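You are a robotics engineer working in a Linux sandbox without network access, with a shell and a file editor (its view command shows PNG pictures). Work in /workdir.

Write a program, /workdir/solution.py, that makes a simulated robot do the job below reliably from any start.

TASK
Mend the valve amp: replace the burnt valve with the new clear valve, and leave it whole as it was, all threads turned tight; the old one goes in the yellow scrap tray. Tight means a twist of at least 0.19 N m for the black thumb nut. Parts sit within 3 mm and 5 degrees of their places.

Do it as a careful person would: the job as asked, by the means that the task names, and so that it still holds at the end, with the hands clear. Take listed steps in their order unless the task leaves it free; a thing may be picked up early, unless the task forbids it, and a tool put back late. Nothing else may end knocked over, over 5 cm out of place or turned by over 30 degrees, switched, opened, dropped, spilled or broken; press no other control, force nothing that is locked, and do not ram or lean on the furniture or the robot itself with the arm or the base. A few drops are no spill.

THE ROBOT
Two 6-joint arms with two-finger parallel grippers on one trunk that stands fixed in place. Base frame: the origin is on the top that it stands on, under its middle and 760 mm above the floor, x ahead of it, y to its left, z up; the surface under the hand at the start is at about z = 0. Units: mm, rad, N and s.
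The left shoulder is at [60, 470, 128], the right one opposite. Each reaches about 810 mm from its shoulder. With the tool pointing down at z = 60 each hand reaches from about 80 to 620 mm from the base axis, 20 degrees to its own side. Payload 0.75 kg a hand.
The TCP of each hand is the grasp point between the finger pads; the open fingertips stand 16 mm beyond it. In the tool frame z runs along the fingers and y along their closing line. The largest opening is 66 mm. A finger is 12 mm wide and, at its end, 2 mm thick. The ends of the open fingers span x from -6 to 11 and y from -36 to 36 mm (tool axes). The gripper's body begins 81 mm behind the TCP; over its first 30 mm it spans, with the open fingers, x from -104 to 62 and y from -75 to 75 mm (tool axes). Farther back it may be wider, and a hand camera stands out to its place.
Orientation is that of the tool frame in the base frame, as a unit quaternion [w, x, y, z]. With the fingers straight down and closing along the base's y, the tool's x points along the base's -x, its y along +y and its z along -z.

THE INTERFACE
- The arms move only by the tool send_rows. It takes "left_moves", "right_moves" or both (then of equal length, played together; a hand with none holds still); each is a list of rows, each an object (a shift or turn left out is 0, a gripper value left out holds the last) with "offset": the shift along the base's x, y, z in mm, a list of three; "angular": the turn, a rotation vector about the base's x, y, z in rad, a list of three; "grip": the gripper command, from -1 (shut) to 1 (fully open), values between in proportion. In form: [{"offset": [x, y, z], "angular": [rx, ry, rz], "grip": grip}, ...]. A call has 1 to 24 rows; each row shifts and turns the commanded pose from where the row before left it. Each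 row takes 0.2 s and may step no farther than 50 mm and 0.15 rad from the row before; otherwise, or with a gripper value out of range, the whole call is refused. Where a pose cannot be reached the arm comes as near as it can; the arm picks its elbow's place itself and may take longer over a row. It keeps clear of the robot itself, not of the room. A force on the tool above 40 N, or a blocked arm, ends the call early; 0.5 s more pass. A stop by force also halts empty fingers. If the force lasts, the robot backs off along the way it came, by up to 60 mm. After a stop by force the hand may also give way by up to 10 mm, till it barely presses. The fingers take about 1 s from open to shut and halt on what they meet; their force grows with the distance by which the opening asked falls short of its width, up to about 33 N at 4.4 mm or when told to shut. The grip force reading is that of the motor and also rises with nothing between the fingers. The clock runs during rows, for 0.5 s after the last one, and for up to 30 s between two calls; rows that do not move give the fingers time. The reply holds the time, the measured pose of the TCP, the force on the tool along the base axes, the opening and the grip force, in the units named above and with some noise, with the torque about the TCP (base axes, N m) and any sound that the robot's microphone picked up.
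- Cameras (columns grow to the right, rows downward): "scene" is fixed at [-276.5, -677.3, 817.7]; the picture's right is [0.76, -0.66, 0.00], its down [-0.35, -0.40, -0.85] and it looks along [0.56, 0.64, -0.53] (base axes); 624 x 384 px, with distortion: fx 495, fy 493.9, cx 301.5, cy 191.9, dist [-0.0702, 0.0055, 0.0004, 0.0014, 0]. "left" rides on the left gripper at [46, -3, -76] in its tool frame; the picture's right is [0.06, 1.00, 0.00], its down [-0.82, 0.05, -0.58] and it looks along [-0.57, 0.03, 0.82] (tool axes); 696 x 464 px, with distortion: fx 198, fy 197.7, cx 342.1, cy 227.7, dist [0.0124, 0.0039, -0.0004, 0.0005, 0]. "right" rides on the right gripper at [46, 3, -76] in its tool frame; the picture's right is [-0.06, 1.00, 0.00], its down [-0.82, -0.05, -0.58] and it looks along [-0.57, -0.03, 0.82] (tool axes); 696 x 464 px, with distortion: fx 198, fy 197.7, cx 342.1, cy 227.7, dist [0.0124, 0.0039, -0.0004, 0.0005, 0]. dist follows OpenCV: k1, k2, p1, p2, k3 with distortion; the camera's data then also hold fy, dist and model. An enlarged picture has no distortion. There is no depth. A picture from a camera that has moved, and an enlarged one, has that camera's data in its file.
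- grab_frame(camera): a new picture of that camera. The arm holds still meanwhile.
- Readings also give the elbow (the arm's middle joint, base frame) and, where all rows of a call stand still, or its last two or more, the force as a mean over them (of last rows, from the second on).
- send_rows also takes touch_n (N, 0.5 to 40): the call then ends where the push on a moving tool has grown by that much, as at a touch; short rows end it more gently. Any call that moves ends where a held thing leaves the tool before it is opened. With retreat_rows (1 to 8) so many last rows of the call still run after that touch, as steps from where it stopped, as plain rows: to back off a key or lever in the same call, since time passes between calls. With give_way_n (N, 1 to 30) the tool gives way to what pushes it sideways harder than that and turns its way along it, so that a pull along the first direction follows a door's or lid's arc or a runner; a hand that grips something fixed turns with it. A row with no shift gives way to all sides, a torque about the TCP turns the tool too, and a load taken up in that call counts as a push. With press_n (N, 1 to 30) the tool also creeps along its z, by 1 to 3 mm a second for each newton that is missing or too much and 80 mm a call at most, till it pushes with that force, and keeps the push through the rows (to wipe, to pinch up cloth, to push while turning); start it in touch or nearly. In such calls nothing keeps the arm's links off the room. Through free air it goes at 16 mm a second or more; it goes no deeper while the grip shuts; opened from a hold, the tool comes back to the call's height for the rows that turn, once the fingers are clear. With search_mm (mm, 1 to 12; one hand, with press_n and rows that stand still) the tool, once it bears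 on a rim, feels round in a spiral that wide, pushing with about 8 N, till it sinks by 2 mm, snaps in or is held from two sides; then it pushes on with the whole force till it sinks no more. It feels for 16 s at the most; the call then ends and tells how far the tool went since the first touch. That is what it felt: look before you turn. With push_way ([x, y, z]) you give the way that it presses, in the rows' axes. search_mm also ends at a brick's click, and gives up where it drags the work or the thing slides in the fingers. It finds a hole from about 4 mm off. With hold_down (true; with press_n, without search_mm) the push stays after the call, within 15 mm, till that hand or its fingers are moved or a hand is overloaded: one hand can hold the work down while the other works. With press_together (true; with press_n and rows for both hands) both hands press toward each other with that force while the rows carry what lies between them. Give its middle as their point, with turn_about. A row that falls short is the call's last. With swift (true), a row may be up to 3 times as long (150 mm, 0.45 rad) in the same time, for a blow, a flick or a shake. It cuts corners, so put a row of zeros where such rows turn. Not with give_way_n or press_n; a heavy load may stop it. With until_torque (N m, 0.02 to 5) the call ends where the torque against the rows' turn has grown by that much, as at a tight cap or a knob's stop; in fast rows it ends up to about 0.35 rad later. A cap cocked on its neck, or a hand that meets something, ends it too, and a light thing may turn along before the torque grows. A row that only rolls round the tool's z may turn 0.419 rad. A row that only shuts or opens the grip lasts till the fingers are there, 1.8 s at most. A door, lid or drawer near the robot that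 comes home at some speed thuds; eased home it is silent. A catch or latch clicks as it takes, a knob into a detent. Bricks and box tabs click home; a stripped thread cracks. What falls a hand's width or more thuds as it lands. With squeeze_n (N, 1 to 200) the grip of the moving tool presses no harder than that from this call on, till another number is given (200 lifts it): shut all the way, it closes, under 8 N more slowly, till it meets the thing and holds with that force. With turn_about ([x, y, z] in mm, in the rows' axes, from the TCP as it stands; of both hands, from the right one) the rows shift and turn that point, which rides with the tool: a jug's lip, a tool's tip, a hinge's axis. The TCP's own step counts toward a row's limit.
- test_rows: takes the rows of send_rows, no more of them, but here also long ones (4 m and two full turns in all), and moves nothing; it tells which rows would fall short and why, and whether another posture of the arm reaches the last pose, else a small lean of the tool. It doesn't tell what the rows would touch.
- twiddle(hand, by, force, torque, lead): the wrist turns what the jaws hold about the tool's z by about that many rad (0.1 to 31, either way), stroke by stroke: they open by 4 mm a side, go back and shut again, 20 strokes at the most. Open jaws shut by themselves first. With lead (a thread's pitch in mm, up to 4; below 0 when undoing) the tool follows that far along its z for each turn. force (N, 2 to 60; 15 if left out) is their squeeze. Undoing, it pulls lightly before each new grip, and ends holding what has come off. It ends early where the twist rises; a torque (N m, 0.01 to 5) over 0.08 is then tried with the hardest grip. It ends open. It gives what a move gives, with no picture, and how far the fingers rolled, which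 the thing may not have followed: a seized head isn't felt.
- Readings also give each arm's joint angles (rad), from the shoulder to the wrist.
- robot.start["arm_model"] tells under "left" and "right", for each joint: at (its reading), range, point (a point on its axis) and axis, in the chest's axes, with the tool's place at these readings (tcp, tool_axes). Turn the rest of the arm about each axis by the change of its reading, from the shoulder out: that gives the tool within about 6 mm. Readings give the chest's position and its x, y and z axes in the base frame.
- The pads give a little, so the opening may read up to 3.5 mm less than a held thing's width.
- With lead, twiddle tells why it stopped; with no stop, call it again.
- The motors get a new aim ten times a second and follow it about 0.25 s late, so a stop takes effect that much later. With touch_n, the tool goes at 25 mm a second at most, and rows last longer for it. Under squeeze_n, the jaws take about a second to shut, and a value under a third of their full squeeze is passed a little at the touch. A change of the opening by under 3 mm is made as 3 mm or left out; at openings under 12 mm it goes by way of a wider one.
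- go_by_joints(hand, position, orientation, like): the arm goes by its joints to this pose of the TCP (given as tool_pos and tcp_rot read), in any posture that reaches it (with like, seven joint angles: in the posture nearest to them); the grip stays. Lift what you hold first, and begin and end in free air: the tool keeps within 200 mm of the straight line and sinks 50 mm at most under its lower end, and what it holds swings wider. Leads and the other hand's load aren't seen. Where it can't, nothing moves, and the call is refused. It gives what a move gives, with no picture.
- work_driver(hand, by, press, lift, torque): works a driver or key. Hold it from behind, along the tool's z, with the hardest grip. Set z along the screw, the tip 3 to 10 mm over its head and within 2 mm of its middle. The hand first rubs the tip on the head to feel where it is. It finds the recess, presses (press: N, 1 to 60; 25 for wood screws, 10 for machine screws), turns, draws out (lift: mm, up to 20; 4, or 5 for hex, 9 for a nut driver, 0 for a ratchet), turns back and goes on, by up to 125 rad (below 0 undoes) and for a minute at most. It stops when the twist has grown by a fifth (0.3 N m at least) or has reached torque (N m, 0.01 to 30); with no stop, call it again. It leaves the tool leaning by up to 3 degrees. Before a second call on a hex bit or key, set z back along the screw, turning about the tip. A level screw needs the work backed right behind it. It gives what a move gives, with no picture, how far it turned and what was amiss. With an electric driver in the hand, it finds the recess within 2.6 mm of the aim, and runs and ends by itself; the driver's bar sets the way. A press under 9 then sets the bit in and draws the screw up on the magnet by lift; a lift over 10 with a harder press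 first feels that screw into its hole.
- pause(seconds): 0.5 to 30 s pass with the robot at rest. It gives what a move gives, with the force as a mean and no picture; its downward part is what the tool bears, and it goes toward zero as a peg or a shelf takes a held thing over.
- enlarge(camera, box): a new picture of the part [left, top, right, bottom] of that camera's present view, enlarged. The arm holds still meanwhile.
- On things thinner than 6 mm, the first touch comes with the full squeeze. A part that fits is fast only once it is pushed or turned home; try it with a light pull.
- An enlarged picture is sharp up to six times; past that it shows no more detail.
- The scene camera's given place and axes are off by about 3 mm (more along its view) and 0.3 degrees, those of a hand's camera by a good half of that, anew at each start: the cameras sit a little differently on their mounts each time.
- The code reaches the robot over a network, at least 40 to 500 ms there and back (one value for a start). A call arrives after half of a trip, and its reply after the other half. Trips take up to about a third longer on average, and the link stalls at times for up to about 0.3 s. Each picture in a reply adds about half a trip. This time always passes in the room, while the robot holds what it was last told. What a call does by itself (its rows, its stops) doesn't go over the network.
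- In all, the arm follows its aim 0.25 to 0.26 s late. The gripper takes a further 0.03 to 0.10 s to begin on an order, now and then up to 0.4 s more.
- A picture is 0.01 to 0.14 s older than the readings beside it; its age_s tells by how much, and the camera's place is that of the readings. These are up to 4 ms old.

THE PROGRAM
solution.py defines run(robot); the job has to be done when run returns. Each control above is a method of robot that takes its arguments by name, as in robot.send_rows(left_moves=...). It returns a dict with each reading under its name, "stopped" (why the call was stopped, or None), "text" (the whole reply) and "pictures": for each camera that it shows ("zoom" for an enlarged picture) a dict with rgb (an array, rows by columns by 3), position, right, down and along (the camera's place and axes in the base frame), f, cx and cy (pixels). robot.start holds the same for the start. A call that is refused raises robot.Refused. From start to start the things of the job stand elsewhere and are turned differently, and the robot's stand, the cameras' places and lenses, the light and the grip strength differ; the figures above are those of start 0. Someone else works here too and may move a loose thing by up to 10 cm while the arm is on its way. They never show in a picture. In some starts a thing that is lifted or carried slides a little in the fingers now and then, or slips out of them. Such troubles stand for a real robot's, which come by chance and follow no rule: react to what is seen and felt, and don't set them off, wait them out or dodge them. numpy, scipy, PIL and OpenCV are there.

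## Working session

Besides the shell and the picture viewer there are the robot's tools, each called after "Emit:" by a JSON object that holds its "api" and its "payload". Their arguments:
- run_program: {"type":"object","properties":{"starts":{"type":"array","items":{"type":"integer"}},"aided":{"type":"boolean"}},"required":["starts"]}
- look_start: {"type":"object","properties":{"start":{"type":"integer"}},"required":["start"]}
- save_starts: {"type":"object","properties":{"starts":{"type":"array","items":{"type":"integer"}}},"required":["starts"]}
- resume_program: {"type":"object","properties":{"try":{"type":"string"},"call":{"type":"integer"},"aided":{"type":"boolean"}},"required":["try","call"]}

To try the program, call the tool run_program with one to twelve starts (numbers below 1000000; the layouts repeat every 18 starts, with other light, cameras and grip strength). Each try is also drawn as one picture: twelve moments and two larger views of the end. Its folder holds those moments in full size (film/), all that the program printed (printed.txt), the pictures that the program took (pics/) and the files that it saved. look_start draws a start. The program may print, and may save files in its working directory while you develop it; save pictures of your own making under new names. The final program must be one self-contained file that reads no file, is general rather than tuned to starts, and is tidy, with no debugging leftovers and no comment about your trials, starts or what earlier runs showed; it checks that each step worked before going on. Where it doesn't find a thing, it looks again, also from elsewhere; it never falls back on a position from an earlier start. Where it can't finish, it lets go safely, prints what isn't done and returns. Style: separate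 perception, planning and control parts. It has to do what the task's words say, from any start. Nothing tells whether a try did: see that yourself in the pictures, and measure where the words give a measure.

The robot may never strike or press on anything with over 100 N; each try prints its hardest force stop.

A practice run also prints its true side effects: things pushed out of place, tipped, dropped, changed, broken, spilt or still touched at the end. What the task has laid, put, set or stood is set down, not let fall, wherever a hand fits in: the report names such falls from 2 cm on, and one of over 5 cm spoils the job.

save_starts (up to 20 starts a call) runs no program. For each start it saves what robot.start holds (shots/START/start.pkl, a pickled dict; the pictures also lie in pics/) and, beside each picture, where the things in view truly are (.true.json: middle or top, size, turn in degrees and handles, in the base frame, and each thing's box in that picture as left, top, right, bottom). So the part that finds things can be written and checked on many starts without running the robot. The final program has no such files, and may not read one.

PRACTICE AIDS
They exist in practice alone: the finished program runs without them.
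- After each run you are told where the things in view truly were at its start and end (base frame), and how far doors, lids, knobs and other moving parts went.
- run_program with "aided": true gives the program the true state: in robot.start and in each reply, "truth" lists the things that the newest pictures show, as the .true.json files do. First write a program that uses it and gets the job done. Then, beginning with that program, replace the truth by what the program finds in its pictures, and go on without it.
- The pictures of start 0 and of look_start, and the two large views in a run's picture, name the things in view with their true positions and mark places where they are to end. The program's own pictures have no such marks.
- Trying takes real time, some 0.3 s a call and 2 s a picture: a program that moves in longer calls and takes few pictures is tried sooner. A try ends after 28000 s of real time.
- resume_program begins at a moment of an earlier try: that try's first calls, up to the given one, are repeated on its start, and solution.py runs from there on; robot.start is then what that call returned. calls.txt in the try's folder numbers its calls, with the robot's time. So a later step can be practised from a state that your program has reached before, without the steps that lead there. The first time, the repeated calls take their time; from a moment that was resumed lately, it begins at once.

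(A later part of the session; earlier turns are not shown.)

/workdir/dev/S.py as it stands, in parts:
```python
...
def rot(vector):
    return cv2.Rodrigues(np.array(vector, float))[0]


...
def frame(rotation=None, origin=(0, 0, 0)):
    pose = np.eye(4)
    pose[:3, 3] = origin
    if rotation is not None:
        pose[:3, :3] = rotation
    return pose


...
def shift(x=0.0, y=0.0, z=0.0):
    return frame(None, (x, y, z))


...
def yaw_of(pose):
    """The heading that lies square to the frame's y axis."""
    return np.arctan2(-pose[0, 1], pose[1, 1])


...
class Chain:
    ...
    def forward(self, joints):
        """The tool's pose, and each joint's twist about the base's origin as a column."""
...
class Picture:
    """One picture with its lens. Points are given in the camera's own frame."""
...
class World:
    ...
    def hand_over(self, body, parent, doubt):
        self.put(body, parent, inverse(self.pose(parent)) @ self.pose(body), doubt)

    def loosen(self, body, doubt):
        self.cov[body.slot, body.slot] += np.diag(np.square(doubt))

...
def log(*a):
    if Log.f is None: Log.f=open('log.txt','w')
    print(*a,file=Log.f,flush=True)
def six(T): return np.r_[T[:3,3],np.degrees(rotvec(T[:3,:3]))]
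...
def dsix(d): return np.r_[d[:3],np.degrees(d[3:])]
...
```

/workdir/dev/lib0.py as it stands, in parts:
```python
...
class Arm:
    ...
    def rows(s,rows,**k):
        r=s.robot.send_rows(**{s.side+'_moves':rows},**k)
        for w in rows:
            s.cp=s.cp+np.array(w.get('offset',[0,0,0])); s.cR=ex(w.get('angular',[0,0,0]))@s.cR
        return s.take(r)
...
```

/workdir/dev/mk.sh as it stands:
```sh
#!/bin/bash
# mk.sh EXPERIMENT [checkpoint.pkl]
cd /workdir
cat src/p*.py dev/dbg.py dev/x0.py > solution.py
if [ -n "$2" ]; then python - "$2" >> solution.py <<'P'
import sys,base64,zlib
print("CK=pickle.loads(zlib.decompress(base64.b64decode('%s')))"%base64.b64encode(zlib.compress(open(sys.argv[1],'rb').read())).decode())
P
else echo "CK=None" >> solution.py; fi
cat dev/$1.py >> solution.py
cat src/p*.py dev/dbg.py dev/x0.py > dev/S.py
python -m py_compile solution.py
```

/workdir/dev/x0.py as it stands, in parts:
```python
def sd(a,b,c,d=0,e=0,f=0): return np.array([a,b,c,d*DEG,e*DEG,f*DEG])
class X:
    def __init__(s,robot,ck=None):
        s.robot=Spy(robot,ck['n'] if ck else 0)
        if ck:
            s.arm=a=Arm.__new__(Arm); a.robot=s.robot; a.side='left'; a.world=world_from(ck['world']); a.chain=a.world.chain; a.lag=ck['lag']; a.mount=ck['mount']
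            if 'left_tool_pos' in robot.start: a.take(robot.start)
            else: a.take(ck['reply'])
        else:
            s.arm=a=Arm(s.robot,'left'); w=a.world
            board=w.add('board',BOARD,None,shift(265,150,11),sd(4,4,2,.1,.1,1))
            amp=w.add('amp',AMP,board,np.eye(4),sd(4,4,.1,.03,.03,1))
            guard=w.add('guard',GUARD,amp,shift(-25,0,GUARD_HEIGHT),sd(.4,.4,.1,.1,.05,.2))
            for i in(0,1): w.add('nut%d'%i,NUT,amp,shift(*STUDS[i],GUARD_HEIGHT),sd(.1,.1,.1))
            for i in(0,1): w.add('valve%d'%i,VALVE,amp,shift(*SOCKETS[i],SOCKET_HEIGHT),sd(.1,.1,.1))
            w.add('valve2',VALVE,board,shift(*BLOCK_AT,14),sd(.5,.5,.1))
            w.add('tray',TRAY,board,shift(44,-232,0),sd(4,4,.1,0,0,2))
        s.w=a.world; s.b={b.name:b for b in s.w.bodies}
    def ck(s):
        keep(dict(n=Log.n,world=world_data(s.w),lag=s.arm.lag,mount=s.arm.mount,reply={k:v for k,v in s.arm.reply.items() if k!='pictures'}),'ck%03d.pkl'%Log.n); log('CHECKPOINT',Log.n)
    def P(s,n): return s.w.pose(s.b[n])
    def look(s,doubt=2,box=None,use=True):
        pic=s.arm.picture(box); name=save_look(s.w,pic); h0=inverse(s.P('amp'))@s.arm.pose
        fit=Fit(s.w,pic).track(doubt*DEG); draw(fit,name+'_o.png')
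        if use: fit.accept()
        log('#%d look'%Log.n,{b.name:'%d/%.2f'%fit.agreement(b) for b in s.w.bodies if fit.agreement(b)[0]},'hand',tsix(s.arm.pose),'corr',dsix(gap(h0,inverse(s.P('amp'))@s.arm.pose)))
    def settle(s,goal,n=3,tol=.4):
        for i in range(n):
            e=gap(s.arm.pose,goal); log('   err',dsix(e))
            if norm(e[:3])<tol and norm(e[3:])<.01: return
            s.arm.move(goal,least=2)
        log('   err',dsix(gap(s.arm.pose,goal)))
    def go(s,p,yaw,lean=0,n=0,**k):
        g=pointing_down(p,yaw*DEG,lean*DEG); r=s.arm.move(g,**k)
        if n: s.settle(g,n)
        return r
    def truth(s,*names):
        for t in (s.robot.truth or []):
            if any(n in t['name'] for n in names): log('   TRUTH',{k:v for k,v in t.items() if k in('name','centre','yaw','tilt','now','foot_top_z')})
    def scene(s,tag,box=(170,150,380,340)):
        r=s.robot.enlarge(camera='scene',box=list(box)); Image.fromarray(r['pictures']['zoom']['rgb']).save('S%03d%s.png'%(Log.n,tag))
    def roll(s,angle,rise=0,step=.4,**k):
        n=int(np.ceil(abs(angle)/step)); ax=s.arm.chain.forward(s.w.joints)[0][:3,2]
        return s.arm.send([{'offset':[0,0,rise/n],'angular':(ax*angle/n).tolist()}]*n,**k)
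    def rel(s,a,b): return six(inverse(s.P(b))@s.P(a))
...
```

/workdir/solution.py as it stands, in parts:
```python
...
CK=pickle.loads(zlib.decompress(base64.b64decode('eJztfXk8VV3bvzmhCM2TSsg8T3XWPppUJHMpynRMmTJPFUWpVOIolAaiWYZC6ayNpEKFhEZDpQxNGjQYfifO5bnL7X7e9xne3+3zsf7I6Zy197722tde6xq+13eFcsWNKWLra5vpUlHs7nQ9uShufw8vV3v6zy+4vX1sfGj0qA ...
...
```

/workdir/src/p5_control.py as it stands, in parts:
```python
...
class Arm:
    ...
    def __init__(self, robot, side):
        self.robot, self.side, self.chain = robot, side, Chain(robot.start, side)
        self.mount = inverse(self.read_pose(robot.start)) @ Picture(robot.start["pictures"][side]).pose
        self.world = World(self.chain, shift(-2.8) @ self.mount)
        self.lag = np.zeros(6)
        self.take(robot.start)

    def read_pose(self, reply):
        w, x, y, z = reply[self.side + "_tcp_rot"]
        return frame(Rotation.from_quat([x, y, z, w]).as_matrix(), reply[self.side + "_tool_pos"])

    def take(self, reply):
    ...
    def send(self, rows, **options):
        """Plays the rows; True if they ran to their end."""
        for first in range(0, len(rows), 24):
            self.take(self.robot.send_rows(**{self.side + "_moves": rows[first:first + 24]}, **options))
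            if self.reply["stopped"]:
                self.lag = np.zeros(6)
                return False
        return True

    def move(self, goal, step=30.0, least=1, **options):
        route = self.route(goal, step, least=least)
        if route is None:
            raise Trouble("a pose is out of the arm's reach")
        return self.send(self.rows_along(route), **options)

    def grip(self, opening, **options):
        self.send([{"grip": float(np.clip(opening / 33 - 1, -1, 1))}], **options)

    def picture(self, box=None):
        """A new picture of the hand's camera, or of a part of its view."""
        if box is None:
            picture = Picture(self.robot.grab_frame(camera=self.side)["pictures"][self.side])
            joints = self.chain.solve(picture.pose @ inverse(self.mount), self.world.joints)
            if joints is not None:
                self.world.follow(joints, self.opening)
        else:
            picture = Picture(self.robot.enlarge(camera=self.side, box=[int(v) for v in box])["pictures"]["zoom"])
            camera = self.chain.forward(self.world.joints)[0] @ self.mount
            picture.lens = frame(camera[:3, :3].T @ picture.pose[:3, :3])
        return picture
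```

```bash
cd /workdir; cat > dev/lg.sh <<'E'
#!/bin/bash
# compact log
sed -e "s/send_rows {'left_moves': //; s/ rows sum / r /; s/ g None//; s/'//g; s/   TRUTH {name: /   T /; s/, foot_top_z.*//; s/  */ /g" /workdir/runs/$1/log.txt | cut -c1-${2:-260}
E
chmod +x dev/lg.sh; dev/lg.sh 012_start0 | grep -v "err \["
```

```text
#46 8 r [0. 0. 0.]} t 364.8 p [235.6, 242.6, 172.3] F [-0.2, 0.4, -0.7] T [0.06, 0.04, -0.03] op 55.5 0.1 
#47 1 r [0 0 0] g 0.21212121212121215} t 366.4 p [235.6, 242.5, 172.2] F [-1.6, 2.0, -1.7] T [-0.04, 0.07, -0.02] op 39.5 0.0 
#48 look {board: 33/1.00, amp: 57/0.93, guard: 255/0.99, nut0: 6/0.50, nut1: 36/0.78, tray: 5/0.00} hand [240.1 244.26 170.97 1.79 0.89 -69.39] corr [-0.26 -0.32 -0.05 -0.04 -0.09 0.1 ]
[-24.92 92.1 146.84 0. 0. 0. ]
#49 1 r [0.6 3.5 3.5]} t 368.1 p [237.4, 241.4, 177.0] F [1.2, -3.7, 1.6] T [0.06, 0.03, 0.04] op 39.5 0.0 
#50 2 r [-2.3 -1.1 -8.8]} t 369.4 p [235.4, 242.0, 172.5] F [0.9, 0.7, 1.5] T [-0.03, 0.01, 0.01] op 39.5 0.0 
#51 2 r [ 4.9 -0.6 5.9]} t 370.5 p [235.4, 243.2, 172.6] F [-1.7, 1.5, -1.9] T [-0.02, -0.05, 0.04] op 39.5 0.1 
#52 2 r [ 0.9 -0.7 7.2]} t 371.7 p [236.8, 242.1, 176.0] F [-0.3, -0.7, -2.5] T [-0.01, 0.0, -0.06] op 39.5 0.1 
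#53 look {board: 32/1.00, amp: 62/0.92, guard: 245/0.98, nut0: 7/0.57, nut1: 35/0.80, tray: 4/0.00} hand [241.01 243.99 174.87 -0.5 -0.38 -70.04] corr [ 0.14 0.09 -0.11 0.01 -0. 0.02]
#54 1 r [0 0 0] g -1.0, squeeze_n: 20} t 373.9 p [236.6, 241.9, 176.2] F [-1.7, 0.5, -0.1] T [-0.05, 0.05, -0.02] op 23.6 17.0 
#55 look {board: 33/1.00, amp: 50/0.94, guard: 113/0.97, nut1: 17/0.65, tray: 4/0.00} hand [240.77 243.84 175.04 -0.71 -0.18 -69.69] corr [-0.03 -0.04 0. -0.01 -0. -0.01]
#56 2 r [-0.6 0.7 5. ]} t 375.8 p [236.4, 242.7, 179.3] F [0.4, -1.7, -4.5] T [-0.06, -0.08, -0.06] op 23.6 17.2 
#57 look {board: 33/1.00, amp: 50/0.90, guard: 114/0.98, nut1: 17/0.65, tray: 5/0.00} hand [240.57 244.3 178.07 -0.74 -0.27 -69.6 ] corr [ 0.13 -0.1 0.07 -0.03 -0.02 -0. ]
 T black thumb nut, centre: [240.0, 243.0, 167.0], yaw: -104.0, tilt: 0
 T black thumb nut, centre: [240.0, 58.0, 158.0], yaw: -90.0, tilt: 0
[ 0.73 -0.1 17.1 -102.3 -147.37 0.65]
#58 2 r [-0.1 0.1 5. ]} t 377.7 p [237.3, 242.7, 186.3] F [-1.1, 0.9, -2.4] T [-0.03, -0.03, 0.08] op 23.6 17.4 
#59 look {board: 32/1.00, amp: 48/0.85, guard: 101/0.98, nut1: 17/0.76, tray: 6/0.00} hand [241.77 244.36 185.48 -0.51 -0.19 -69.74] corr [ 0.02 0.04 -0.17 0.05 -0. -0. ]
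 T black thumb nut, centre: [241.0, 243.0, 175.0], yaw: -104.0, tilt: 0
 T black thumb nut, centre: [240.0, 58.0, 158.0], yaw: -90.0, tilt: 0
[ 0.56 -0.13 17.23 -102.27 -147.33 0.58]
#60 2 r [-0.1 0.1 5. ]} t 379.6 p [237.5, 242.7, 190.3] F [-0.7, 0.2, -2.0] T [-0.05, -0.07, 0.0] op 23.6 16.5 
#61 look {board: 33/1.00, amp: 48/0.94, guard: 88/0.99, nut1: 17/0.82, tray: 7/0.00} hand [242.13 244.52 188.95 -0.44 -0.09 -69.79] corr [-0.19 -0.12 -0. -0.03 0.01 -0.06]
 T black thumb nut, centre: [242.0, 243.0, 178.0], yaw: -104.0, tilt: 0
 T black thumb nut, centre: [240.0, 58.0, 158.0], yaw: -90.0, tilt: 0
[ 0.49 -0.14 17.32 -102.25 -147.29 0.67]
#62 2 r [-0.7 0.6 40. ]} t 381.4 p [238.2, 241.9, 231.3] F [1.1, 0.5, -3.3] T [-0.01, -0.03, -0.04] op 23.6 16.9 
#63 look {board: 36/0.97, amp: 54/0.74, guard: 50/1.00, nut1: 17/0.76, tray: 9/0.00} hand [242.69 243.53 230.84 -0.5 -0.07 -69.67] corr [-0.02 0.04 -0.12 -0.02 -0.02 -0.02]
#64 look {board: 35/1.00, amp: 99/0.79, guard: 107/0.91, nut1: 49/0.71} hand [242.59 243.67 230.69 -0.47 0.01 -69.69] corr [-0.03 -0.02 -0.14 0.03 0.08 -0.04]
[ 0.42 -0.09 17.34 -102.19 -147.2 0.9 ]
CHECKPOINT 64
#65 6 r [ 58.5 164.2 -20.7]} t 384.8 p [295.3, 405.8, 218.0] F [0.8, -0.5, 2.1] T [-0.06, 0.08, 0.03] op 23.6 17.2 
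#66 look {board: 57/1.00, nut1: 17/1.00} hand [299.16 410.91 217.42 -0.32 0.47 -60.56] corr [ 0.27 0.79 0.81 -0.1 0.02 0.1 ]
#67 6 r [ -1.8 -0.8 -157. ]} t 387.5 p [296.3, 406.3, 63.0] F [0.1, 0.9, 1.9] T [0.0, 0.01, -0.01] op 23.6 16.7 
#68 look {board: 62/1.00, nut1: 17/1.00} hand [299.29 409.22 61.6 0.04 -0.02 -59.73] corr [ 0.18 0.02 0.19 -0.13 0.01 0.16]
[ 0.39 -0.09 17.32 -102.16 -147.16 0.87]
#69 1 r [ 1.2 4.1 -24.9]} t 389.1 p [297.7, 409.0, 38.6] F [-0.1, 0.0, 1.6] T [0.05, 0.03, 0.03] op 23.6 17.3 
#70 2 r [-0.9 -4.1 -1.5]} t 390.3 p [296.4, 406.6, 36.3] F [1.8, 0.7, 1.1] T [-0.01, 0.05, -0.02] op 23.6 17.2 
#71 look {board: 53/1.00, nut1: 17/1.00} hand [299.19 408.95 35.4 0. -0.2 -59.62] corr [-0.02 0.05 0.13 -0.04 0.02 0.04]
#72 7 r [ 1.3 3.5 -12.8], touch_n: 3} t 393.1 p [296.5, 407.9, 28.9] F [0.1, -1.5, 3.2] T [-0.1, 0.02, -0.02] op 23.6 16.9 STOP stopped in row 7 (left hand): the force on the tool changed by as much as was asked; the commanded pose now lies on the rows line, a
 TEXT ["stopped in row 7 (left hand): the force on the tool changed by as much as was asked; the commanded pose now lies on the rows line, as far along as the tool got"]
#73 look {board: 48/1.00, nut1: 17/0.82} hand [299.32 410.08 27.9 -0.26 -0.25 -60.42] corr [-0.03 -0.03 -0.06 -0. 0.01 -0. ]
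[299.12 410.33 10.63 0.61 0.24 9.11]
 T black thumb nut, centre: [297.0, 409.0, 17.0], yaw: -94.0, tilt: 0
 T black thumb nut, centre: [240.0, 58.0, 158.0], yaw: -90.0, tilt: 0
#74 1 r [0 0 0] g 0.21212121212121215} t 394.9 p [294.7, 409.5, 28.7] F [-0.3, -0.2, 0.3] T [0.0, 0.04, -0.05] op 39.5 0.0 
#75 2 r [ 4.9 -5. 46.3]} t 396.1 p [295.5, 407.7, 67.9] F [-0.5, 0.2, -2.5] T [0.01, 0.0, -0.01] op 39.5 0.0 
#76 look {board: 73/0.99, amp: 17/0.76, nut1: 22/1.00} hand [298.13 410.83 68.18 0.1 -0.15 -59.77] corr [-0.27 -0.12 0.07 -0.08 -0.13 0.07]
 T black thumb nut, centre: [297.0, 409.0, 17.0], yaw: -94.0, tilt: 0
 T black thumb nut, centre: [240.0, 58.0, 158.0], yaw: -90.0, tilt: 0
#77 6 r [ -1.9 -2.3 162.2]} t 398.7 p [298.9, 402.9, 230.5] F [-0.7, -0.1, -2.3] T [0.03, -0.04, 0.02] op 39.5 0.2 
CHECKPOINT 77
#78 12 r [ -62. -343. -23.4]} t 401.9 p [240.5, 63.3, 207.4] F [-1.6, 5.9, -2.7] T [-0.01, -0.03, -0.03] op 39.5 0.1 
#79 look {board: 29/0.86, amp: 34/1.00, guard: 140/0.66, nut0: 25/0.96, tray: 40/0.28} hand [243.35 61.46 206.53 0.89 0.07 -74.85] corr [ 0.61 0.02 0.23 0.02 -0.04 0.02]
#80 1 r [ -4.6 1.7 -13.6]} t 403.6 p [237.9, 60.2, 188.5] F [2.8, -6.3, 1.5] T [0.04, -0.01, -0.07] op 39.5 0.1 
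#81 2 r [4.4 2.6 1.3]} t 404.7 p [237.4, 61.4, 189.3] F [2.2, -6.2, 1.7] T [0.08, 0.04, 0.04] op 39.5 0.1 
#82 2 r [ 1.9 -3.7 -3.9]} t 405.9 p [237.5, 61.8, 190.3] F [-2.9, 5.7, -1.5] T [-0.06, -0.06, 0.08] op 39.5 0.0 
#83 look {board: 28/0.86, amp: 35/1.00, guard: 159/0.58, nut0: 28/0.93, tray: 34/0.32} hand [240.28 60.87 188.73 -0.05 0.13 -74.95] corr [-0.23 0.01 0.02 -0.04 -0.02 0. ]
#84 5 r [0. 0. 0.]} t 408.4 p [237.9, 62.1, 191.8] F [-2.9, 5.3, -2.2] T [-0.09, 0.02, 0.0] op 39.5 0.0 
#85 look {board: 45/0.42, amp: 40/0.88, guard: 122/0.95, nut0: 27/0.81, nut1: 3/0.67, tray: 32/0.53} hand [240.07 61.44 190.24 1.33 2.13 170.88] corr [ 0.35 0.28 0.08 0.09 -0.13 -0.01]
#86 4 r [ -5.1 0.4 -15.5]} t 410.6 p [237.5, 60.6, 171.1] F [4.4, -5.1, 0.9] T [0.02, 0.07, -0.04] op 39.5 0.0 
#87 2 r [0.3 0. 0.7]} t 411.8 p [237.4, 60.1, 172.4] F [3.5, -6.9, 1.4] T [0.01, 0.04, -0.03] op 39.5 0.1 
#88 2 r [ 4.2 2.1 -0.6]} t 413.0 p [238.6, 60.8, 171.1] F [1.8, -7.0, 1.2] T [0.06, 0.0, 0.02] op 39.5 0.0 
#89 2 r [-3.9 -5.2 -3.8]} t 414.1 p [237.2, 61.1, 172.0] F [-1.6, 5.1, -2.8] T [-0.01, -0.06, -0.02] op 39.5 0.1 
#90 2 r [ 0.6 -0.5 -0.2]} t 415.3 p [237.0, 61.2, 172.1] F [-2.0, 5.7, -2.1] T [-0.07, 0.0, 0.0] op 39.5 0.1 
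#91 look {board: 40/0.47, amp: 34/0.91, guard: 95/0.88, nut0: 34/0.85, tray: 33/0.61} hand [239.31 60.86 171.41 0.11 0.1 170.88] corr [ 0.12 -0. 0.43 0.04 -0. -0.06]
CHECKPOINT 91
#92 1 r [0 0 0] g -1.0, squeeze_n: 25} t 417.5 p [237.3, 60.7, 172.3] F [-0.7, 2.9, 0.6] T [-0.11, 0.06, 0.05] op 23.6 22.8 
#93 2 r [0. 0. 0.]} t 418.7 p [237.3, 60.6, 172.3] F [-2.5, 6.1, -0.3] T [-0.14, 0.01, -0.21] op 23.6 22.2 
#94 2 r [0. 0. 0.]} t 419.8 p [237.0, 60.7, 172.5] F [-1.1, 5.6, 1.4] T [-0.03, 0.15, -0.11] op 23.6 23.0 
#95 2 r [0. 0. 0.]} t 421.1 p [237.0, 60.7, 172.5] F [-0.9, 6.5, 0.1] T [0.0, 0.01, -0.07] op 23.6 22.8 
#96 2 r [0. 0. 0.]} t 422.2 p [237.0, 60.7, 172.5] F [-1.7, 4.0, 0.2] T [0.04, 0.03, -0.05] op 23.6 22.6 
#97 2 r [0. 0. 0.]} t 423.4 p [237.0, 60.6, 172.5] F [-1.4, 4.3, 0.5] T [0.06, 0.15, -0.07] op 23.6 22.7 
#98 12 r [0. 0. 0.8]} t 426.6 p [238.1, 60.5, 172.8] F [3.2, -1.5, 5.7] T [0.16, 0.07, -0.08] op 23.6 21.9 
#99 1 r [0 0 0] g 0.09090909090909083} t 427.7 p [238.0, 59.0, 172.9] F [1.0, -1.8, 2.0] T [0.09, -0.04, -0.07] op 35.3 0.0 
#100 13 r [0. 0. 0.]} t 431.1 p [238.0, 56.3, 168.6] F [2.0, -6.3, 3.0] T [0.09, 0.04, 0.04] op 35.7 0.3 
#101 look {board: 41/0.54, amp: 40/0.90, guard: 96/0.98, nut0: 35/0.74, tray: 33/0.70} hand [239.88 55.99 167.48 2.9 0.34 170.59] corr [-0.27 0.26 -0.25 0. -0.18 -0.07]
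[-24.99 -92.01 141.93 0. 0. 0. ] [ -0.33 -4.38 13.82 -176.53 14.3 0.8 ]
 T black thumb nut, centre: [297.0, 409.0, 17.0], yaw: -94.0, tilt: 0
 T black thumb nut, centre: [240.0, 58.0, 159.0], yaw: -161.0, tilt: 0
#102 1 r [3.4 9.3 8.3]} t 432.8 p [238.5, 63.3, 175.8] F [2.5, -5.5, 1.4] T [0.06, -0.02, 0.04] op 35.3 0.0 
#103 2 r [-3.1 -8.6 -8. ]} t 433.9 p [238.3, 60.5, 174.0] F [-1.2, 1.9, 0.2] T [0.06, -0.03, 0.0] op 35.3 0.0 
#104 2 r [ 0.1 1.1 -1.9]} t 435.1 p [237.3, 61.8, 171.1] F [-1.8, 6.4, -2.1] T [-0.06, 0.01, -0.04] op 35.3 0.1 
#105 1 r [0 0 0] g -1.0, squeeze_n: 25} t 436.7 p [236.5, 60.8, 170.3] F [-1.6, 5.0, 0.3] T [-0.22, -0.01, -0.04] op 22.4 22.4 
#106 13 r [0. 0. 0.8]} t 440.0 p [238.2, 61.4, 171.7] F [1.2, -1.0, 5.4] T [0.25, 0.17, -0.03] op 22.4 22.7 
#107 1 r [0 0 0] g 0.09090909090909083} t 441.2 p [238.7, 59.1, 170.3] F [1.8, -4.9, 1.7] T [0.06, -0.01, -0.06] op 36.5 0.1 
#108 13 r [0. 0. 0.]} t 444.6 p [239.0, 57.4, 169.5] F [2.7, -5.4, 1.5] T [0.02, 0.01, 0.0] op 36.5 0.1 
#109 look {board: 38/0.63, amp: 40/0.90, guard: 92/0.54, nut0: 35/0.57, tray: 34/0.53} hand [241.68 57.02 168.19 2.43 1.2 171.77] corr [ 0.63 0.15 -0.26 0.04 0.14 0.07]
[-24.99 -92.01 141.99 0. 0. 0. ] [ 1.5 -3.42 14.4 -177.17 12.52 2.03]
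 T black thumb nut, centre: [297.0, 409.0, 17.0], yaw: -94.0, tilt: 0
 T black thumb nut, centre: [240.0, 58.0, 160.0], yaw: 121.0, tilt: 0
#110 1 r [-2.9 6.5 7.5]} t 446.3 p [235.9, 62.6, 175.3] F [2.9, -5.6, 1.7] T [0.04, 0.03, 0.02] op 36.5 0.0 
#111 2 r [ 3.3 -5.9 -7.5]} t 447.5 p [236.6, 61.2, 174.5] F [-1.1, 2.4, 0.2] T [0.01, 0.08, -0.05] op 36.5 0.1 
#112 2 r [ 4.3 1.8 -2.3]} t 448.6 p [236.1, 62.7, 170.8] F [-2.4, 5.7, -2.2] T [-0.06, -0.03, 0.03] op 36.5 0.0 
#113 1 r [0 0 0] g -1.0, squeeze_n: 25} t 450.0 p [235.6, 60.9, 170.6] F [-3.1, 3.9, 0.2] T [-0.2, -0.09, 0.06] op 23.9 22.5 
#114 13 r [0. 0. 0.8]} t 453.4 p [238.0, 62.1, 171.7] F [-0.5, -0.4, 4.5] T [0.08, 0.02, -0.06] op 23.9 22.7 
#115 1 r [0 0 0] g 0.09090909090909083} t 454.6 p [239.9, 60.3, 171.0] F [1.5, -3.2, 1.7] T [0.04, 0.05, -0.02] op 35.7 0.1 
#116 13 r [0. 0. 0.]} t 457.9 p [242.4, 60.2, 169.0] F [2.6, -5.0, 3.0] T [0.15, 0.02, 0.03] op 36.1 0.6 
#117 look {board: 37/0.65, amp: 29/0.76, guard: 81/0.78, nut0: 35/0.69, tray: 34/0.65} hand [244.66 59.67 167.86 1.73 1.28 171.74] corr [ 0.08 0.14 -0.09 0.02 0.02 0.1 ]
[-24.99 -92. 143.25 0. 0. 0. ] [ 4.48 -0.82 12.8 -177.87 12.64 2.07]
 T black thumb nut, centre: [297.0, 409.0, 17.0], yaw: -94.0, tilt: 0
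 T black thumb nut, centre: [240.0, 58.0, 160.0], yaw: 44.0, tilt: 0
#118 1 r [-9.8 2.3 9. ]} t 459.6 p [232.5, 62.7, 175.6] F [2.7, -5.1, 0.4] T [0.04, 0.02, 0.05] op 35.7 0.2 
#119 2 r [10.7 -4.4 -6.5]} t 460.7 p [239.2, 61.9, 172.6] F [-2.0, 5.5, -1.4] T [-0.04, -0.06, 0.01] op 35.7 0.1 
#120 2 r [-5.7 -2.2 0.8]} t 461.9 p [236.8, 60.8, 174.6] F [-1.5, 5.3, -2.0] T [-0.04, -0.02, -0.03] op 35.7 0.1 
#121 1 r [0 0 0] g -1.0, squeeze_n: 25} t 463.3 p [236.7, 60.5, 174.6] F [-1.0, 2.4, 0.4] T [-0.1, 0.04, 0.03] op 23.9 21.9 
#122 13 r [0. 0. 0.8]} t 466.7 p [238.0, 60.9, 175.1] F [1.2, 2.6, 4.8] T [0.09, 0.01, -0.09] op 23.6 22.3 
#123 1 r [0 0 0] g 0.09090909090909083} t 467.9 p [238.6, 57.4, 175.1] F [1.3, -2.9, 1.5] T [0.09, 0.03, -0.06] op 35.7 0.0 
#124 13 r [0. 0. 0.]} t 471.3 p [238.9, 56.0, 174.0] F [1.5, -4.7, 1.8] T [0.05, 0.03, 0.05] op 35.7 0.0 
#125 look {board: 41/0.63, amp: 29/0.97, guard: 90/0.84, nut0: 34/0.62, tray: 33/0.55} hand [241.49 55.98 173.04 2.03 0.94 171.22] corr [ 0.15 0.16 -0.19 -0. 0.12 0.11]
[-24.98 -92. 143.63 0. 0. 0. ] [ 1.32 -4.57 17.56 -177.49 13.44 1.59]
 T black thumb nut, centre: [297.0, 409.0, 17.0], yaw: -94.0, tilt: 0
 T black thumb nut, centre: [240.0, 58.0, 161.0], yaw: -27.0, tilt: 0
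#126 1 r [-2.8 7.7 4.4]} t 473.0 p [236.7, 63.3, 175.6] F [2.9, -5.5, 1.3] T [0.02, 0.02, 0.02] op 35.7 0.0 
#127 2 r [ 2. -6.9 -6.1]} t 474.4 p [235.8, 61.4, 173.5] F [-1.0, 2.1, -0.3] T [0.02, 0.01, -0.04] op 35.7 0.0 
#128 2 r [2.2 0.2 0.3]} t 475.6 p [236.9, 61.8, 173.8] F [-2.4, 5.1, -3.0] T [-0.02, 0.01, -0.01] op 35.7 0.0 
#129 1 r [0 0 0] g -1.0, squeeze_n: 25} t 476.9 p [236.9, 60.8, 173.9] F [-2.3, 4.7, 0.3] T [-0.26, -0.09, 0.05] op 22.4 22.0 
#130 13 r [0. 0. 0.8]} t 480.3 p [237.9, 61.0, 174.6] F [0.6, 1.6, 5.9] T [0.25, 0.21, -0.07] op 22.4 22.2 
#131 1 r [0 0 0] g 0.09090909090909083} t 481.5 p [239.0, 58.6, 174.7] F [-0.3, -0.6, 0.1] T [0.06, -0.04, -0.04] op 36.5 0.0 
#132 13 r [0. 0. 0.]} t 485.0 p [240.8, 57.2, 170.5] F [2.8, -5.1, 0.5] T [-0.02, -0.01, 0.07] op 36.5 0.0 
#133 look {board: 39/0.64, amp: 29/0.97, guard: 89/0.94, nut0: 35/0.43, tray: 34/0.56} hand [242.91 57.51 169.56 2.48 0.45 171.38] corr [ 0.18 0.2 0.17 -0.02 0.07 0.09]
[-24.98 -91.99 144.59 0. 0. 0. ] [ 2.77 -3.1 13.1 -177.03 13.18 0.89]
 T black thumb nut, centre: [297.0, 409.0, 17.0], yaw: -94.0, tilt: 0
 T black thumb nut, centre: [240.0, 58.0, 162.0], yaw: -104.0, tilt: 0
#134 1 r [-0.4 7.7 9. ]} t 486.6 p [236.6, 62.8, 180.7] F [2.1, -6.3, 1.3] T [0.07, -0.04, 0.03] op 36.5 0.0 
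#135 2 r [ 2.8 -6.1 -10.5]} t 487.8 p [236.4, 61.6, 174.0] F [-2.5, 5.3, -0.9] T [-0.02, 0.0, -0.07] op 36.5 0.0 
#136 2 r [1.6 0. 0.5]} t 489.0 p [237.0, 60.9, 175.3] F [-3.5, 5.9, -2.1] T [-0.04, 0.03, 0.01] op 36.5 0.0 
#137 1 r [0 0 0] g -1.0, squeeze_n: 25} t 490.6 p [238.2, 60.6, 175.3] F [-1.7, 2.5, -0.3] T [0.01, 0.08, -0.04] op 23.9 22.5 
#138 13 r [0. 0. 0.8]} t 494.0 p [238.0, 59.7, 176.3] F [0.9, -0.7, 6.8] T [0.16, 0.14, -0.05] op 23.9 22.6 
#139 1 r [0 0 0] g 0.09090909090909083} t 495.3 p [238.4, 59.5, 176.2] F [-1.1, 0.9, -0.8] T [0.0, 0.04, -0.06] op 36.1 0.1 
#140 13 r [0. 0. 0.]} t 498.7 p [244.3, 58.9, 170.9] F [2.9, -6.6, 0.7] T [0.02, 0.03, 0.03] op 36.1 0.1 
#141 look {board: 38/0.74, amp: 31/0.94, guard: 72/0.82, nut0: 35/0.63, tray: 35/0.51} hand [246.55 59.38 170.28 2. 0.84 171.91] corr [ 0.03 0.24 0.05 -0.01 0.06 0.04]
[-24.98 -91.98 145.37 0. 0. 0. ] [ 6.41 -1.26 13.05 -177.59 12.4 1.42]
 T black thumb nut, centre: [297.0, 409.0, 17.0], yaw: -94.0, tilt: 0
 T black thumb nut, centre: [240.0, 58.0, 163.0], yaw: -179.0, tilt: 0
#142 1 r [-13.2 2. 9. ]} t 500.4 p [230.8, 61.4, 179.0] F [2.6, -5.8, 1.8] T [0.07, -0.02, 0.04] op 36.1 0.0 
#143 2 r [13.1 -2.9 -8. ]} t 501.5 p [238.8, 61.8, 176.8] F [-1.9, 5.4, -2.2] T [0.08, 0.0, -0.05] op 36.1 0.0 
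#144 2 r [-5.3 -2.2 -1.5]} t 502.7 p [237.7, 60.4, 175.9] F [-0.9, 5.3, -1.5] T [-0.08, 0.03, -0.02] op 36.1 0.0 
#145 1 r [0 0 0] g -1.0, squeeze_n: 25} t 504.3 p [237.6, 60.2, 175.9] F [0.4, 2.3, -0.1] T [0.29, 0.06, -0.06] op 23.6 22.7 
#146 13 r [0. 0. 0.8]} t 507.7 p [238.1, 59.3, 177.1] F [2.0, 1.9, 5.9] T [0.1, 0.19, -0.04] op 22.4 19.3 
#147 1 r [0 0 0] g 0.09090909090909083} t 508.8 p [239.0, 56.2, 176.9] F [0.8, -1.7, 1.2] T [-0.04, -0.03, -0.04] op 35.7 0.0 
#148 13 r [0. 0. 0.]} t 512.2 p [237.8, 54.7, 171.4] F [1.4, -4.9, 0.1] T [0.01, -0.05, 0.05] op 35.7 0.7 
#149 look {board: 40/0.57, amp: 30/0.97, guard: 89/0.93, nut0: 29/0.69, tray: 33/0.52} hand [239.96 54.62 170.61 2.22 0.88 171.52] corr [ 0.08 0.35 0.01 -0.01 0.08 0.09]
[-24.98 -91.97 146.35 0. 0. 0. ] [ -0.16 -6.06 12.39 -177.33 13.01 1.52]
 T black thumb nut, centre: [297.0, 409.0, 17.0], yaw: -94.0, tilt: 0
 T black thumb nut, centre: [240.0, 58.0, 164.0], yaw: 116.0, tilt: 0
#150 1 r [ 2.5 10.7 9.7]} t 514.0 p [236.4, 63.7, 182.0] F [2.3, -6.4, 1.6] T [0.06, 0.0, 0.02] op 35.7 0.0 
#151 2 r [ -0.8 -8.8 -10.1]} t 515.2 p [238.8, 61.6, 176.9] F [-2.5, 5.2, -2.6] T [0.0, 0.02, -0.02] op 35.7 0.0 
#152 2 r [-1.9 -1.5 -0.5]} t 516.3 p [236.5, 60.6, 176.2] F [-1.3, 4.1, -1.7] T [0.04, 0.05, -0.04] op 35.7 0.0 
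#153 1 r [0 0 0] g -1.0, squeeze_n: 25} t 517.9 p [236.3, 60.7, 175.1] F [-1.3, 4.2, 0.5] T [0.06, 0.07, -0.04] op 23.6 22.7 
#154 13 r [0. 0. 0.8]} t 521.3 p [238.2, 60.2, 176.7] F [1.0, 2.8, 5.1] T [-0.01, -0.03, -0.05] op 22.8 20.1 
#155 1 r [0 0 0] g 0.09090909090909083} t 522.4 p [239.2, 57.0, 176.6] F [2.1, -3.3, 1.4] T [0.01, 0.0, -0.01] op 35.7 0.1 
#156 13 r [0. 0. 0.]} t 525.8 p [238.7, 56.4, 173.6] F [3.3, -6.1, 1.8] T [0.09, 0.01, 0.04] op 35.7 0.1 
#157 look {board: 42/0.62, amp: 27/1.00, guard: 86/0.83, nut0: 35/0.57, tray: 33/0.58} hand [241.16 56.31 172.68 1.69 1.16 171.65] corr [0. 0.1 0.03 0.02 0.08 0.07]
[-24.98 -91.96 146.58 0. 0. 0. ] [ 1.05 -4.41 14.22 -177.88 12.86 1.9 ]
 T black thumb nut, centre: [297.0, 409.0, 17.0], yaw: -94.0, tilt: 0
 T black thumb nut, centre: [240.0, 58.0, 164.0], yaw: 33.0, tilt: 0
#158 1 r [-2.1 8.6 7.7]} t 527.5 p [235.8, 64.5, 181.0] F [3.3, -6.0, 1.5] T [0.04, 0.06, 0.02] op 35.7 0.0 
#159 2 r [ 3.6 -7.8 -8.8]} t 528.6 p [237.9, 60.7, 177.3] F [-1.7, 6.1, -1.6] T [-0.02, 0.02, -0.04] op 35.7 0.1 
#160 2 r [ 3.2 2.3 -0.7]} t 529.8 p [237.3, 60.7, 176.2] F [-2.9, 5.7, -1.8] T [-0.05, -0.06, 0.07] op 35.7 0.1 
#161 1 r [0 0 0] g -1.0, squeeze_n: 25} t 531.4 p [237.9, 60.4, 176.3] F [-2.2, 4.1, 0.3] T [-0.01, 0.0, 0.04] op 23.9 22.9 
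#162 13 r [0. 0. 0.8]} t 534.8 p [238.4, 60.0, 177.1] F [-0.4, -2.9, 5.2] T [0.05, 0.05, -0.02] op 23.9 22.5 
#163 1 r [0 0 0] g 0.09090909090909083} t 536.0 p [239.0, 59.1, 176.8] F [1.3, -2.4, 1.2] T [0.05, 0.05, -0.06] op 36.1 0.0 
#164 13 r [0. 0. 0.]} t 539.4 p [243.4, 59.0, 171.7] F [3.2, -5.5, 1.2] T [0.05, 0.05, 0.02] op 36.1 0.0 
#165 look {board: 39/0.69, amp: 30/0.93, guard: 76/0.78, nut0: 35/0.71, tray: 34/0.56} hand [245.55 59.1 170.75 2.18 1.1 171.68] corr [-0.03 0.14 0.11 -0.02 0.02 0.04]
[-24.98 -91.97 146.62 0. 0. 0. ] [ 5.45 -1.66 12.25 -177.4 12.78 1.84]
 T black thumb nut, centre: [297.0, 409.0, 17.0], yaw: -94.0, tilt: 0
 T black thumb nut, centre: [240.0, 58.0, 164.0], yaw: -40.0, tilt: 0
#166 1 r [-10.8 3.1 9.7]} t 541.0 p [232.3, 61.5, 183.3] F [2.9, -5.4, 2.1] T [0.04, 0.01, 0.01] op 36.1 0.0 
#167 2 r [ 11.7 -2.9 -11.2]} t 542.2 p [238.3, 60.8, 175.9] F [-2.8, 5.3, -2.6] T [-0.06, -0.06, -0.04] op 36.1 0.1 
#168 2 r [-1.8 0.3 9.6]} t 543.5 p [238.1, 59.3, 177.4] F [1.0, -2.7, -1.3] T [-0.01, -0.03, 0.05] op 36.1 0.1 
CHECKPOINT 168
```

```bash
cd /workdir; python - <<'E'
p='dev/x0.py'; s=open(p).read()
s=s.replace("""ax=s.arm.chain.forward(s.w.joints)[0][:3,2]""","""ax=s.arm.aim[:,2]""")
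s=s.replace("a.mount=ck['mount']","a.mount=ck['mount']; a.aim=ck.get('aim',np.eye(3))").replace("mount=s.arm.mount,","mount=s.arm.mount,aim=s.arm.aim,")
s=s.replace("""    def look(s,doubt=2,box=None,use=True):""","""    def look(s,doubt=2,box=None,use=True):""")
s=s.replace("""log('   err',dsix(e))
            if""","""
            if""")
open(p,'w').write(s)
p='src/p5_control.py'; s=open(p).read()
s=s.replace("""        self.take(robot.start)

""","""        self.take(robot.start)
        self.aim = self.read_pose(robot.start)[:3, :3]

""")
s=s.replace("""            self.take(self.robot.send_rows(**{self.side + "_moves": rows[first:first + 24]}, **options))
""","""            self.take(self.robot.send_rows(**{self.side + "_moves": rows[first:first + 24]}, **options))
            for row in rows[first:first + 24]:
                self.aim = rot(row.get("angular", (0, 0, 0))) @ self.aim
""")
s=s.replace("""    def move(self""","""    def sync(self):
        \"\"\"Commands the present pose outright, so that the commanded axes are known. Needs free air.\"\"\"
        pose = self.chain.forward(self.world.joints)[0]
        x, y, z, w = Rotation.from_matrix(pose[:3, :3]).as_quat()
        self.take(self.robot.go_by_joints(hand=self.side, position=pose[:3, 3].tolist(), orientation=[w, x, y, z],
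                                          like=list(self.reply[self.side + "_joint angles"])))
        self.aim, self.lag = pose[:3, :3], np.zeros(6)

    def move(self""")
open(p,'w').write(s)
E
cat > dev/x5.py <<'E'
def run(robot):
    x=X(robot,CK); a=x.arm; w=x.w; b=x.b
    a.grip(0,squeeze_n=20); x.look(1); w.hand_over(b['nut0'],w.hand,sd(1,1,1,2,2,0))
    a.move(shift(z=15)@a.pose,step=3); a.move(shift(z=40)@a.pose); x.look(1); log(x.rel('nut0','hand'))
    p0=a.reply['left_tool_pos']; q0=a.reply['left_tcp_rot']; a.sync(); log(p0,q0,a.reply['left_tool_pos'],a.reply['left_tcp_rot'])
    x.roll(3); x.roll(-3); x.roll(3); x.roll(1.2)
    x.go((240,410,230),-60); x.look(2); x.go((240,410,60),-60); x.look(2)
    z=x.P('board')[2,3]; d=a.pose[2,3]-x.P('nut0')[2,3]
    x.go((240,410,z+d-6),-60,step=4,touch_n=3); x.look(1); log(six(x.P('nut0')))
    w.hand_over(b['nut0'],b['board'],sd(2,2,.1)); a.grip(40); x.go((240,410,70),-60); x.look(2); x.go((240,410,230),-60); a.grip(66)
    w.loosen(b['guard'],sd(1,1,0,0,0,.5))
    g=x.P('guard')[:3,3]; yaw=np.degrees(yaw_of(x.P('guard')))-90
    x.go(g+(0,60,70),yaw); x.look(2); x.look(1,box=(226,66,458,221)); x.go(g+(0,0,40),yaw); x.look(2); log(x.rel('guard','amp')); g=x.P('guard')[:3,3]
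    x.go(g+(0,0,2),yaw,n=2,step=8); x.look(1); x.ck()
    a.grip(0,squeeze_n=25); x.look(1); w.hand_over(b['guard'],w.hand,sd(.5,.5,.5,1,1,1)); log(x.rel('guard','hand')); x.truth('guard','red')
    a.move(shift(z=20)@a.pose,step=3); x.look(1); log(x.rel('guard','hand')); a.move(shift(z=40)@a.pose); x.look(1); log(x.rel('guard','hand')); x.scene(''); x.truth('guard','red'); x.ck()
    x.go((260,345,220),0); x.look(3); x.go((260,345,60),0); x.look(2); log(x.rel('guard','hand'),six(x.P('guard')))
    x.go((260,345,20),0,step=4,touch_n=3); x.look(1); log(six(x.P('guard'))); x.truth('guard')
    w.hand_over(b['guard'],b['board'],sd(2,2,.5,0,0,2)); a.grip(66); x.go((260,345,80),0); x.look(2); x.go((260,345,230),0); x.truth('guard'); x.ck()
    x.go((240,150,250),0); x.look(3); x.look(1,box=(200,60,490,253),use=False)
    x.go((240,114,200),-45); x.look(3); x.look(1,box=(226,66,458,221),use=False)
    v=x.P('valve0')[:3,3]; a.grip(46); x.go(v+(0,0,90),-45,n=1); x.look(1); v=x.P('valve0')[:3,3]
    x.go(v+(0,0,52),-45,n=2,step=8); x.look(1); x.ck()
    a.grip(0,squeeze_n=200); x.look(1); x.scene('')
    w.hand_over(b['valve0'],w.hand,sd(.5,.5,.5,1,1,1)); z0=a.pose[2,3]
    for i in range(9):
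        a.send([{'offset':[0,0,2]}]*2); x.look(1,use=False); x.truth('burnt','red')
        if a.pose[2,3]>z0+14: break
    x.scene(''); x.ck()
E
dev/mk.sh x5 runs/012_start0/ck168.pkl
```

```text
(no output)
```

Emit:
{"api": "resume_program", "payload": {"try": "runs/012_start0", "call": 168, "aided": true}}

```text
start 0: the program crashed; ended at 558 s after 10 calls; force stops 0; side effects: amp nut1 is still touched; picture: runs/013_start0/film.png
truly, at the start (base frame, mm): red valve amp middle [258.0, 150.0, 88.0], turned -90.0 degrees; steel valve guard middle [240.0, 150.0, 146.0], turned -90.0 degrees; clear valve middle [240.0, 186.0, 103.0], turned -90.0 degrees; clear valve middle [220.0, -35.0, 54.0], turned -90.0 degrees; black thumb nut middle [240.0, 242.0, 158.0], turned -90.0 degrees; black thumb nut middle [240.0, 58.0, 158.0], turned -90.0 degrees; burnt valve middle [240.0, 114.0, 103.0], turned -90.0 degrees; amp scrap top [309.0, -82.0, 15.0], turned -90.0 degrees; music box lid middle [268.0, -630.0, 80.0], turned to -0.0 degrees (shut 0.0, open 100.0); coffee mill crank middle [490.0, -383.0, 101.0], turned to 0.0 degrees (shut 0.0, open 360.0); valve amp leaflet middle [464.0, 356.0, 133.0], turned -90.0 degrees; coffee bean jar middle [470.0, -470.0, 50.0], turned -90.0 degrees; music box crank middle [280.0, -657.0, 40.0], turned to 0.0 degrees (shut 0.0, open 360.0); music box middle [270.0, -630.0, 38.0], turned -90.0 degrees; coffee pot middle [270.0, -263.0, 45.0], turned 90.0 degrees; tea glass middle [450.0, -620.0, 43.0], turned 90.0 degrees
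truly, at the end (base frame, mm): red valve amp middle [258.0, 150.0, 88.0], turned -90.0 degrees; steel valve guard middle [240.0, 149.0, 146.0], turned -90.0 degrees; clear valve middle [240.0, 186.0, 103.0], turned -90.0 degrees; clear valve middle [220.0, -35.0, 54.0], turned -90.0 degrees; black thumb nut middle [297.0, 409.0, 17.0], turned -94.0 degrees; black thumb nut middle [240.0, 58.0, 209.0], turned -92.0 degrees; burnt valve middle [240.0, 114.0, 103.0], turned -90.0 degrees; amp scrap top [309.0, -82.0, 15.0], turned -90.0 degrees; repair work board middle [265.0, 150.0, 13.0], turned -90.0 degrees; yellow scrap tray middle [309.0, -82.0, 22.0], turned -90.0 degrees; music box lid middle [268.0, -630.0, 80.0], turned to -0.0 degrees (shut 0.0, open 100.0); coffee mill crank middle [490.0, -383.0, 101.0], turned to 0.0 degrees (shut 0.0, open 360.0); coffee bean jar middle [470.0, -470.0, 50.0], turned -90.0 degrees; soda stand head middle [530.0, 70.0, 385.0], slid to 0.0 (shut 0.0, open 150.0); soda bottle middle [520.0, -60.0, 98.0], turned 90.0 degrees; music box crank middle [280.0, -657.0, 40.0], turned to 0.0 degrees (shut 0.0, open 360.0)
truly, parts that move: music box lid turns from 0 (shut) to 100 (open) degrees: -0 at the start, -0 to -0 on the way, -0 at the end; coffee mill crank turns from 0 (shut) to 360 (open) degrees: 0 at the start, 0 to 0 on the way, 0 at the end; music box crank turns from 0 (shut) to 360 (open) degrees: 0 at the start, 0 to 0 on the way, 0 at the end; soda stand head slides from 0 (shut) to 150 (open) mm: 0 at the start, 0 to 0 on the way, 0 at the end
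Traceback (most recent call last):
  File "solution.py", line 719, in run
    x.go((240,410,230),-60); x.look(2); x.go((240,410,60),-60); x.look(2)
    ~~~~^^^^^^^^^^^^^^^^^^^
  File "solution.py", line 699, in go
    g=pointing_down(p,yaw*DEG,lean*DEG); r=s.arm.move(g,**k)
                                           ~~~~~~~~~~^^^^^^^
  File "solution.py", line 585, in move
    raise Trouble("a pose is out of the arm's reach")
<run_path>.Trouble: a pose is out of the arm's reach
```

```bash
cd /workdir; dev/lg.sh 013_start0 200; cat runs/013_start0/printed.txt
```

```text
#169 1 r [0 0 0] g -1.0, squeeze_n: 20} t 545.1 p [238.0, 60.3, 177.5] F [-1.2, 1.6, -0.2] T [-0.02, -0.09, 0.05] op 23.2 19.2 
#170 look {board: 40/0.68, amp: 20/1.00, guard: 76/0.89, nut0: 17/1.00, tray: 32/0.50} hand [240.1 60.46 176.95 -0.43 0.06 170.79] corr [ 0.01 0.26 0.1 -0.05 -0.03 0.04]
#171 5 r [-0.5 1. 15. ]} t 547.6 p [237.8, 60.1, 192.6] F [-1.9, 2.1, -3.3] T [-0.05, -0.04, 0.0] op 23.2 19.1 
#172 2 r [ 0.7 -1.2 31. ]} t 548.8 p [237.9, 61.0, 230.4] F [-2.2, 5.3, -2.3] T [-0.02, -0.04, -0.02] op 23.2 18.3 
#173 look {board: 72/0.81, amp: 39/0.54, guard: 146/1.00, nut0: 17/0.94, nut1: 10/0.70, tray: 30/0.43} hand [239.82 61.28 230.38 -0.12 0.13 170.74] corr [-0.23 0.48 0.2 -0.06 -0.03 0.03]
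[ -0. -0.46 18.35 -179.07 14.36 -0.07]
#174 go_by_joints {hand: left, position: [237.62343975588243, 60.647739999920475, 230.59229751798622], orientation: [np.float64(0.01300379620860252), np.float64(0.9965867623989655), np.float64(-0.0769
 TEXT []
[237.9, 61.0, 230.4] [0.012, 0.997, -0.076, -0.027] [238.4, 60.8, 227.1] [0.009, 0.997, -0.076, -0.027]
#175 8 r [0. 0. 0.]} t 551.8 p [238.4, 60.8, 225.3] F [0.0, 0.5, 0.5] T [-0.02, -0.04, 0.07] op 23.2 18.2 {left hand out of reach, approached as far as the arm can: row 3 (row 3: joint 6 at its end (1
#176 8 r [0. 0. 0.]} t 554.2 p [237.4, 60.6, 223.1] F [-0.4, 1.7, -0.7] T [-0.07, -0.01, -0.05] op 23.2 19.2 
#177 8 r [0. 0. 0.]} t 556.5 p [237.8, 61.5, 222.9] F [0.2, 1.2, -0.5] T [0.05, 0.03, 0.03] op 23.2 18.7 
#178 3 r [0. 0. 0.]} t 557.5 p [237.6, 60.6, 223.0] F [0.8, 0.3, 0.6] T [0.01, 0.08, 0.0] op 23.2 18.8 {left hand out of reach, approached as far as the arm can: row 1 (row 1: joint 6 at its end (1 is
Traceback (most recent call last):
  File "solution.py", line 719, in run
    x.go((240,410,230),-60); x.look(2); x.go((240,410,60),-60); x.look(2)
    ~~~~^^^^^^^^^^^^^^^^^^^
  File "solution.py", line 699, in go
    g=pointing_down(p,yaw*DEG,lean*DEG); r=s.arm.move(g,**k)
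                                           ~~~~~~~~~~^^^^^^^
  File "solution.py", line 585, in move
    raise Trouble("a pose is out of the arm's reach")
<run_path>.Trouble: a pose is out of the arm's reach
```

```bash
cd /workdir; python - <<'E'
p='src/p5_control.py'; s=open(p).read()
a=s.index("    def picture(self")
s=s[:a]+'''    def picture(self):
        return Picture(self.robot.grab_frame(camera=self.side)["pictures"][self.side])

    def close_up(self, whole, box):
        """An enlarged part of the view, of which a whole picture has just been taken."""
        picture = Picture(self.robot.enlarge(camera=self.side, box=[int(v) for v in box])["pictures"]["zoom"])
        picture.lens = frame(whole.pose[:3, :3].T @ picture.pose[:3, :3])
        return picture
'''
s=s.replace("orientation=[w, x, y, z]","orientation=[float(w), float(x), float(y), float(z)]")
open(p,'w').write(s)
p='dev/x0.py'; s=open(p).read()
s=s.replace("pic=s.arm.picture(box); name","""pic=s.arm.picture() if box is None else s.arm.close_up(s.whole,box)
        if box is None: s.whole=pic
        name""")
open(p,'w').write(s)
p='dev/x5.py'; s=open(p).read()
s=s.replace("x.roll(3); x.roll(-3); x.roll(3); x.roll(1.2)","x.roll(-2.3)")
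open(p,'w').write(s)
E
dev/mk.sh x5 runs/012_start0/ck168.pkl
```

```text
(no output)
```

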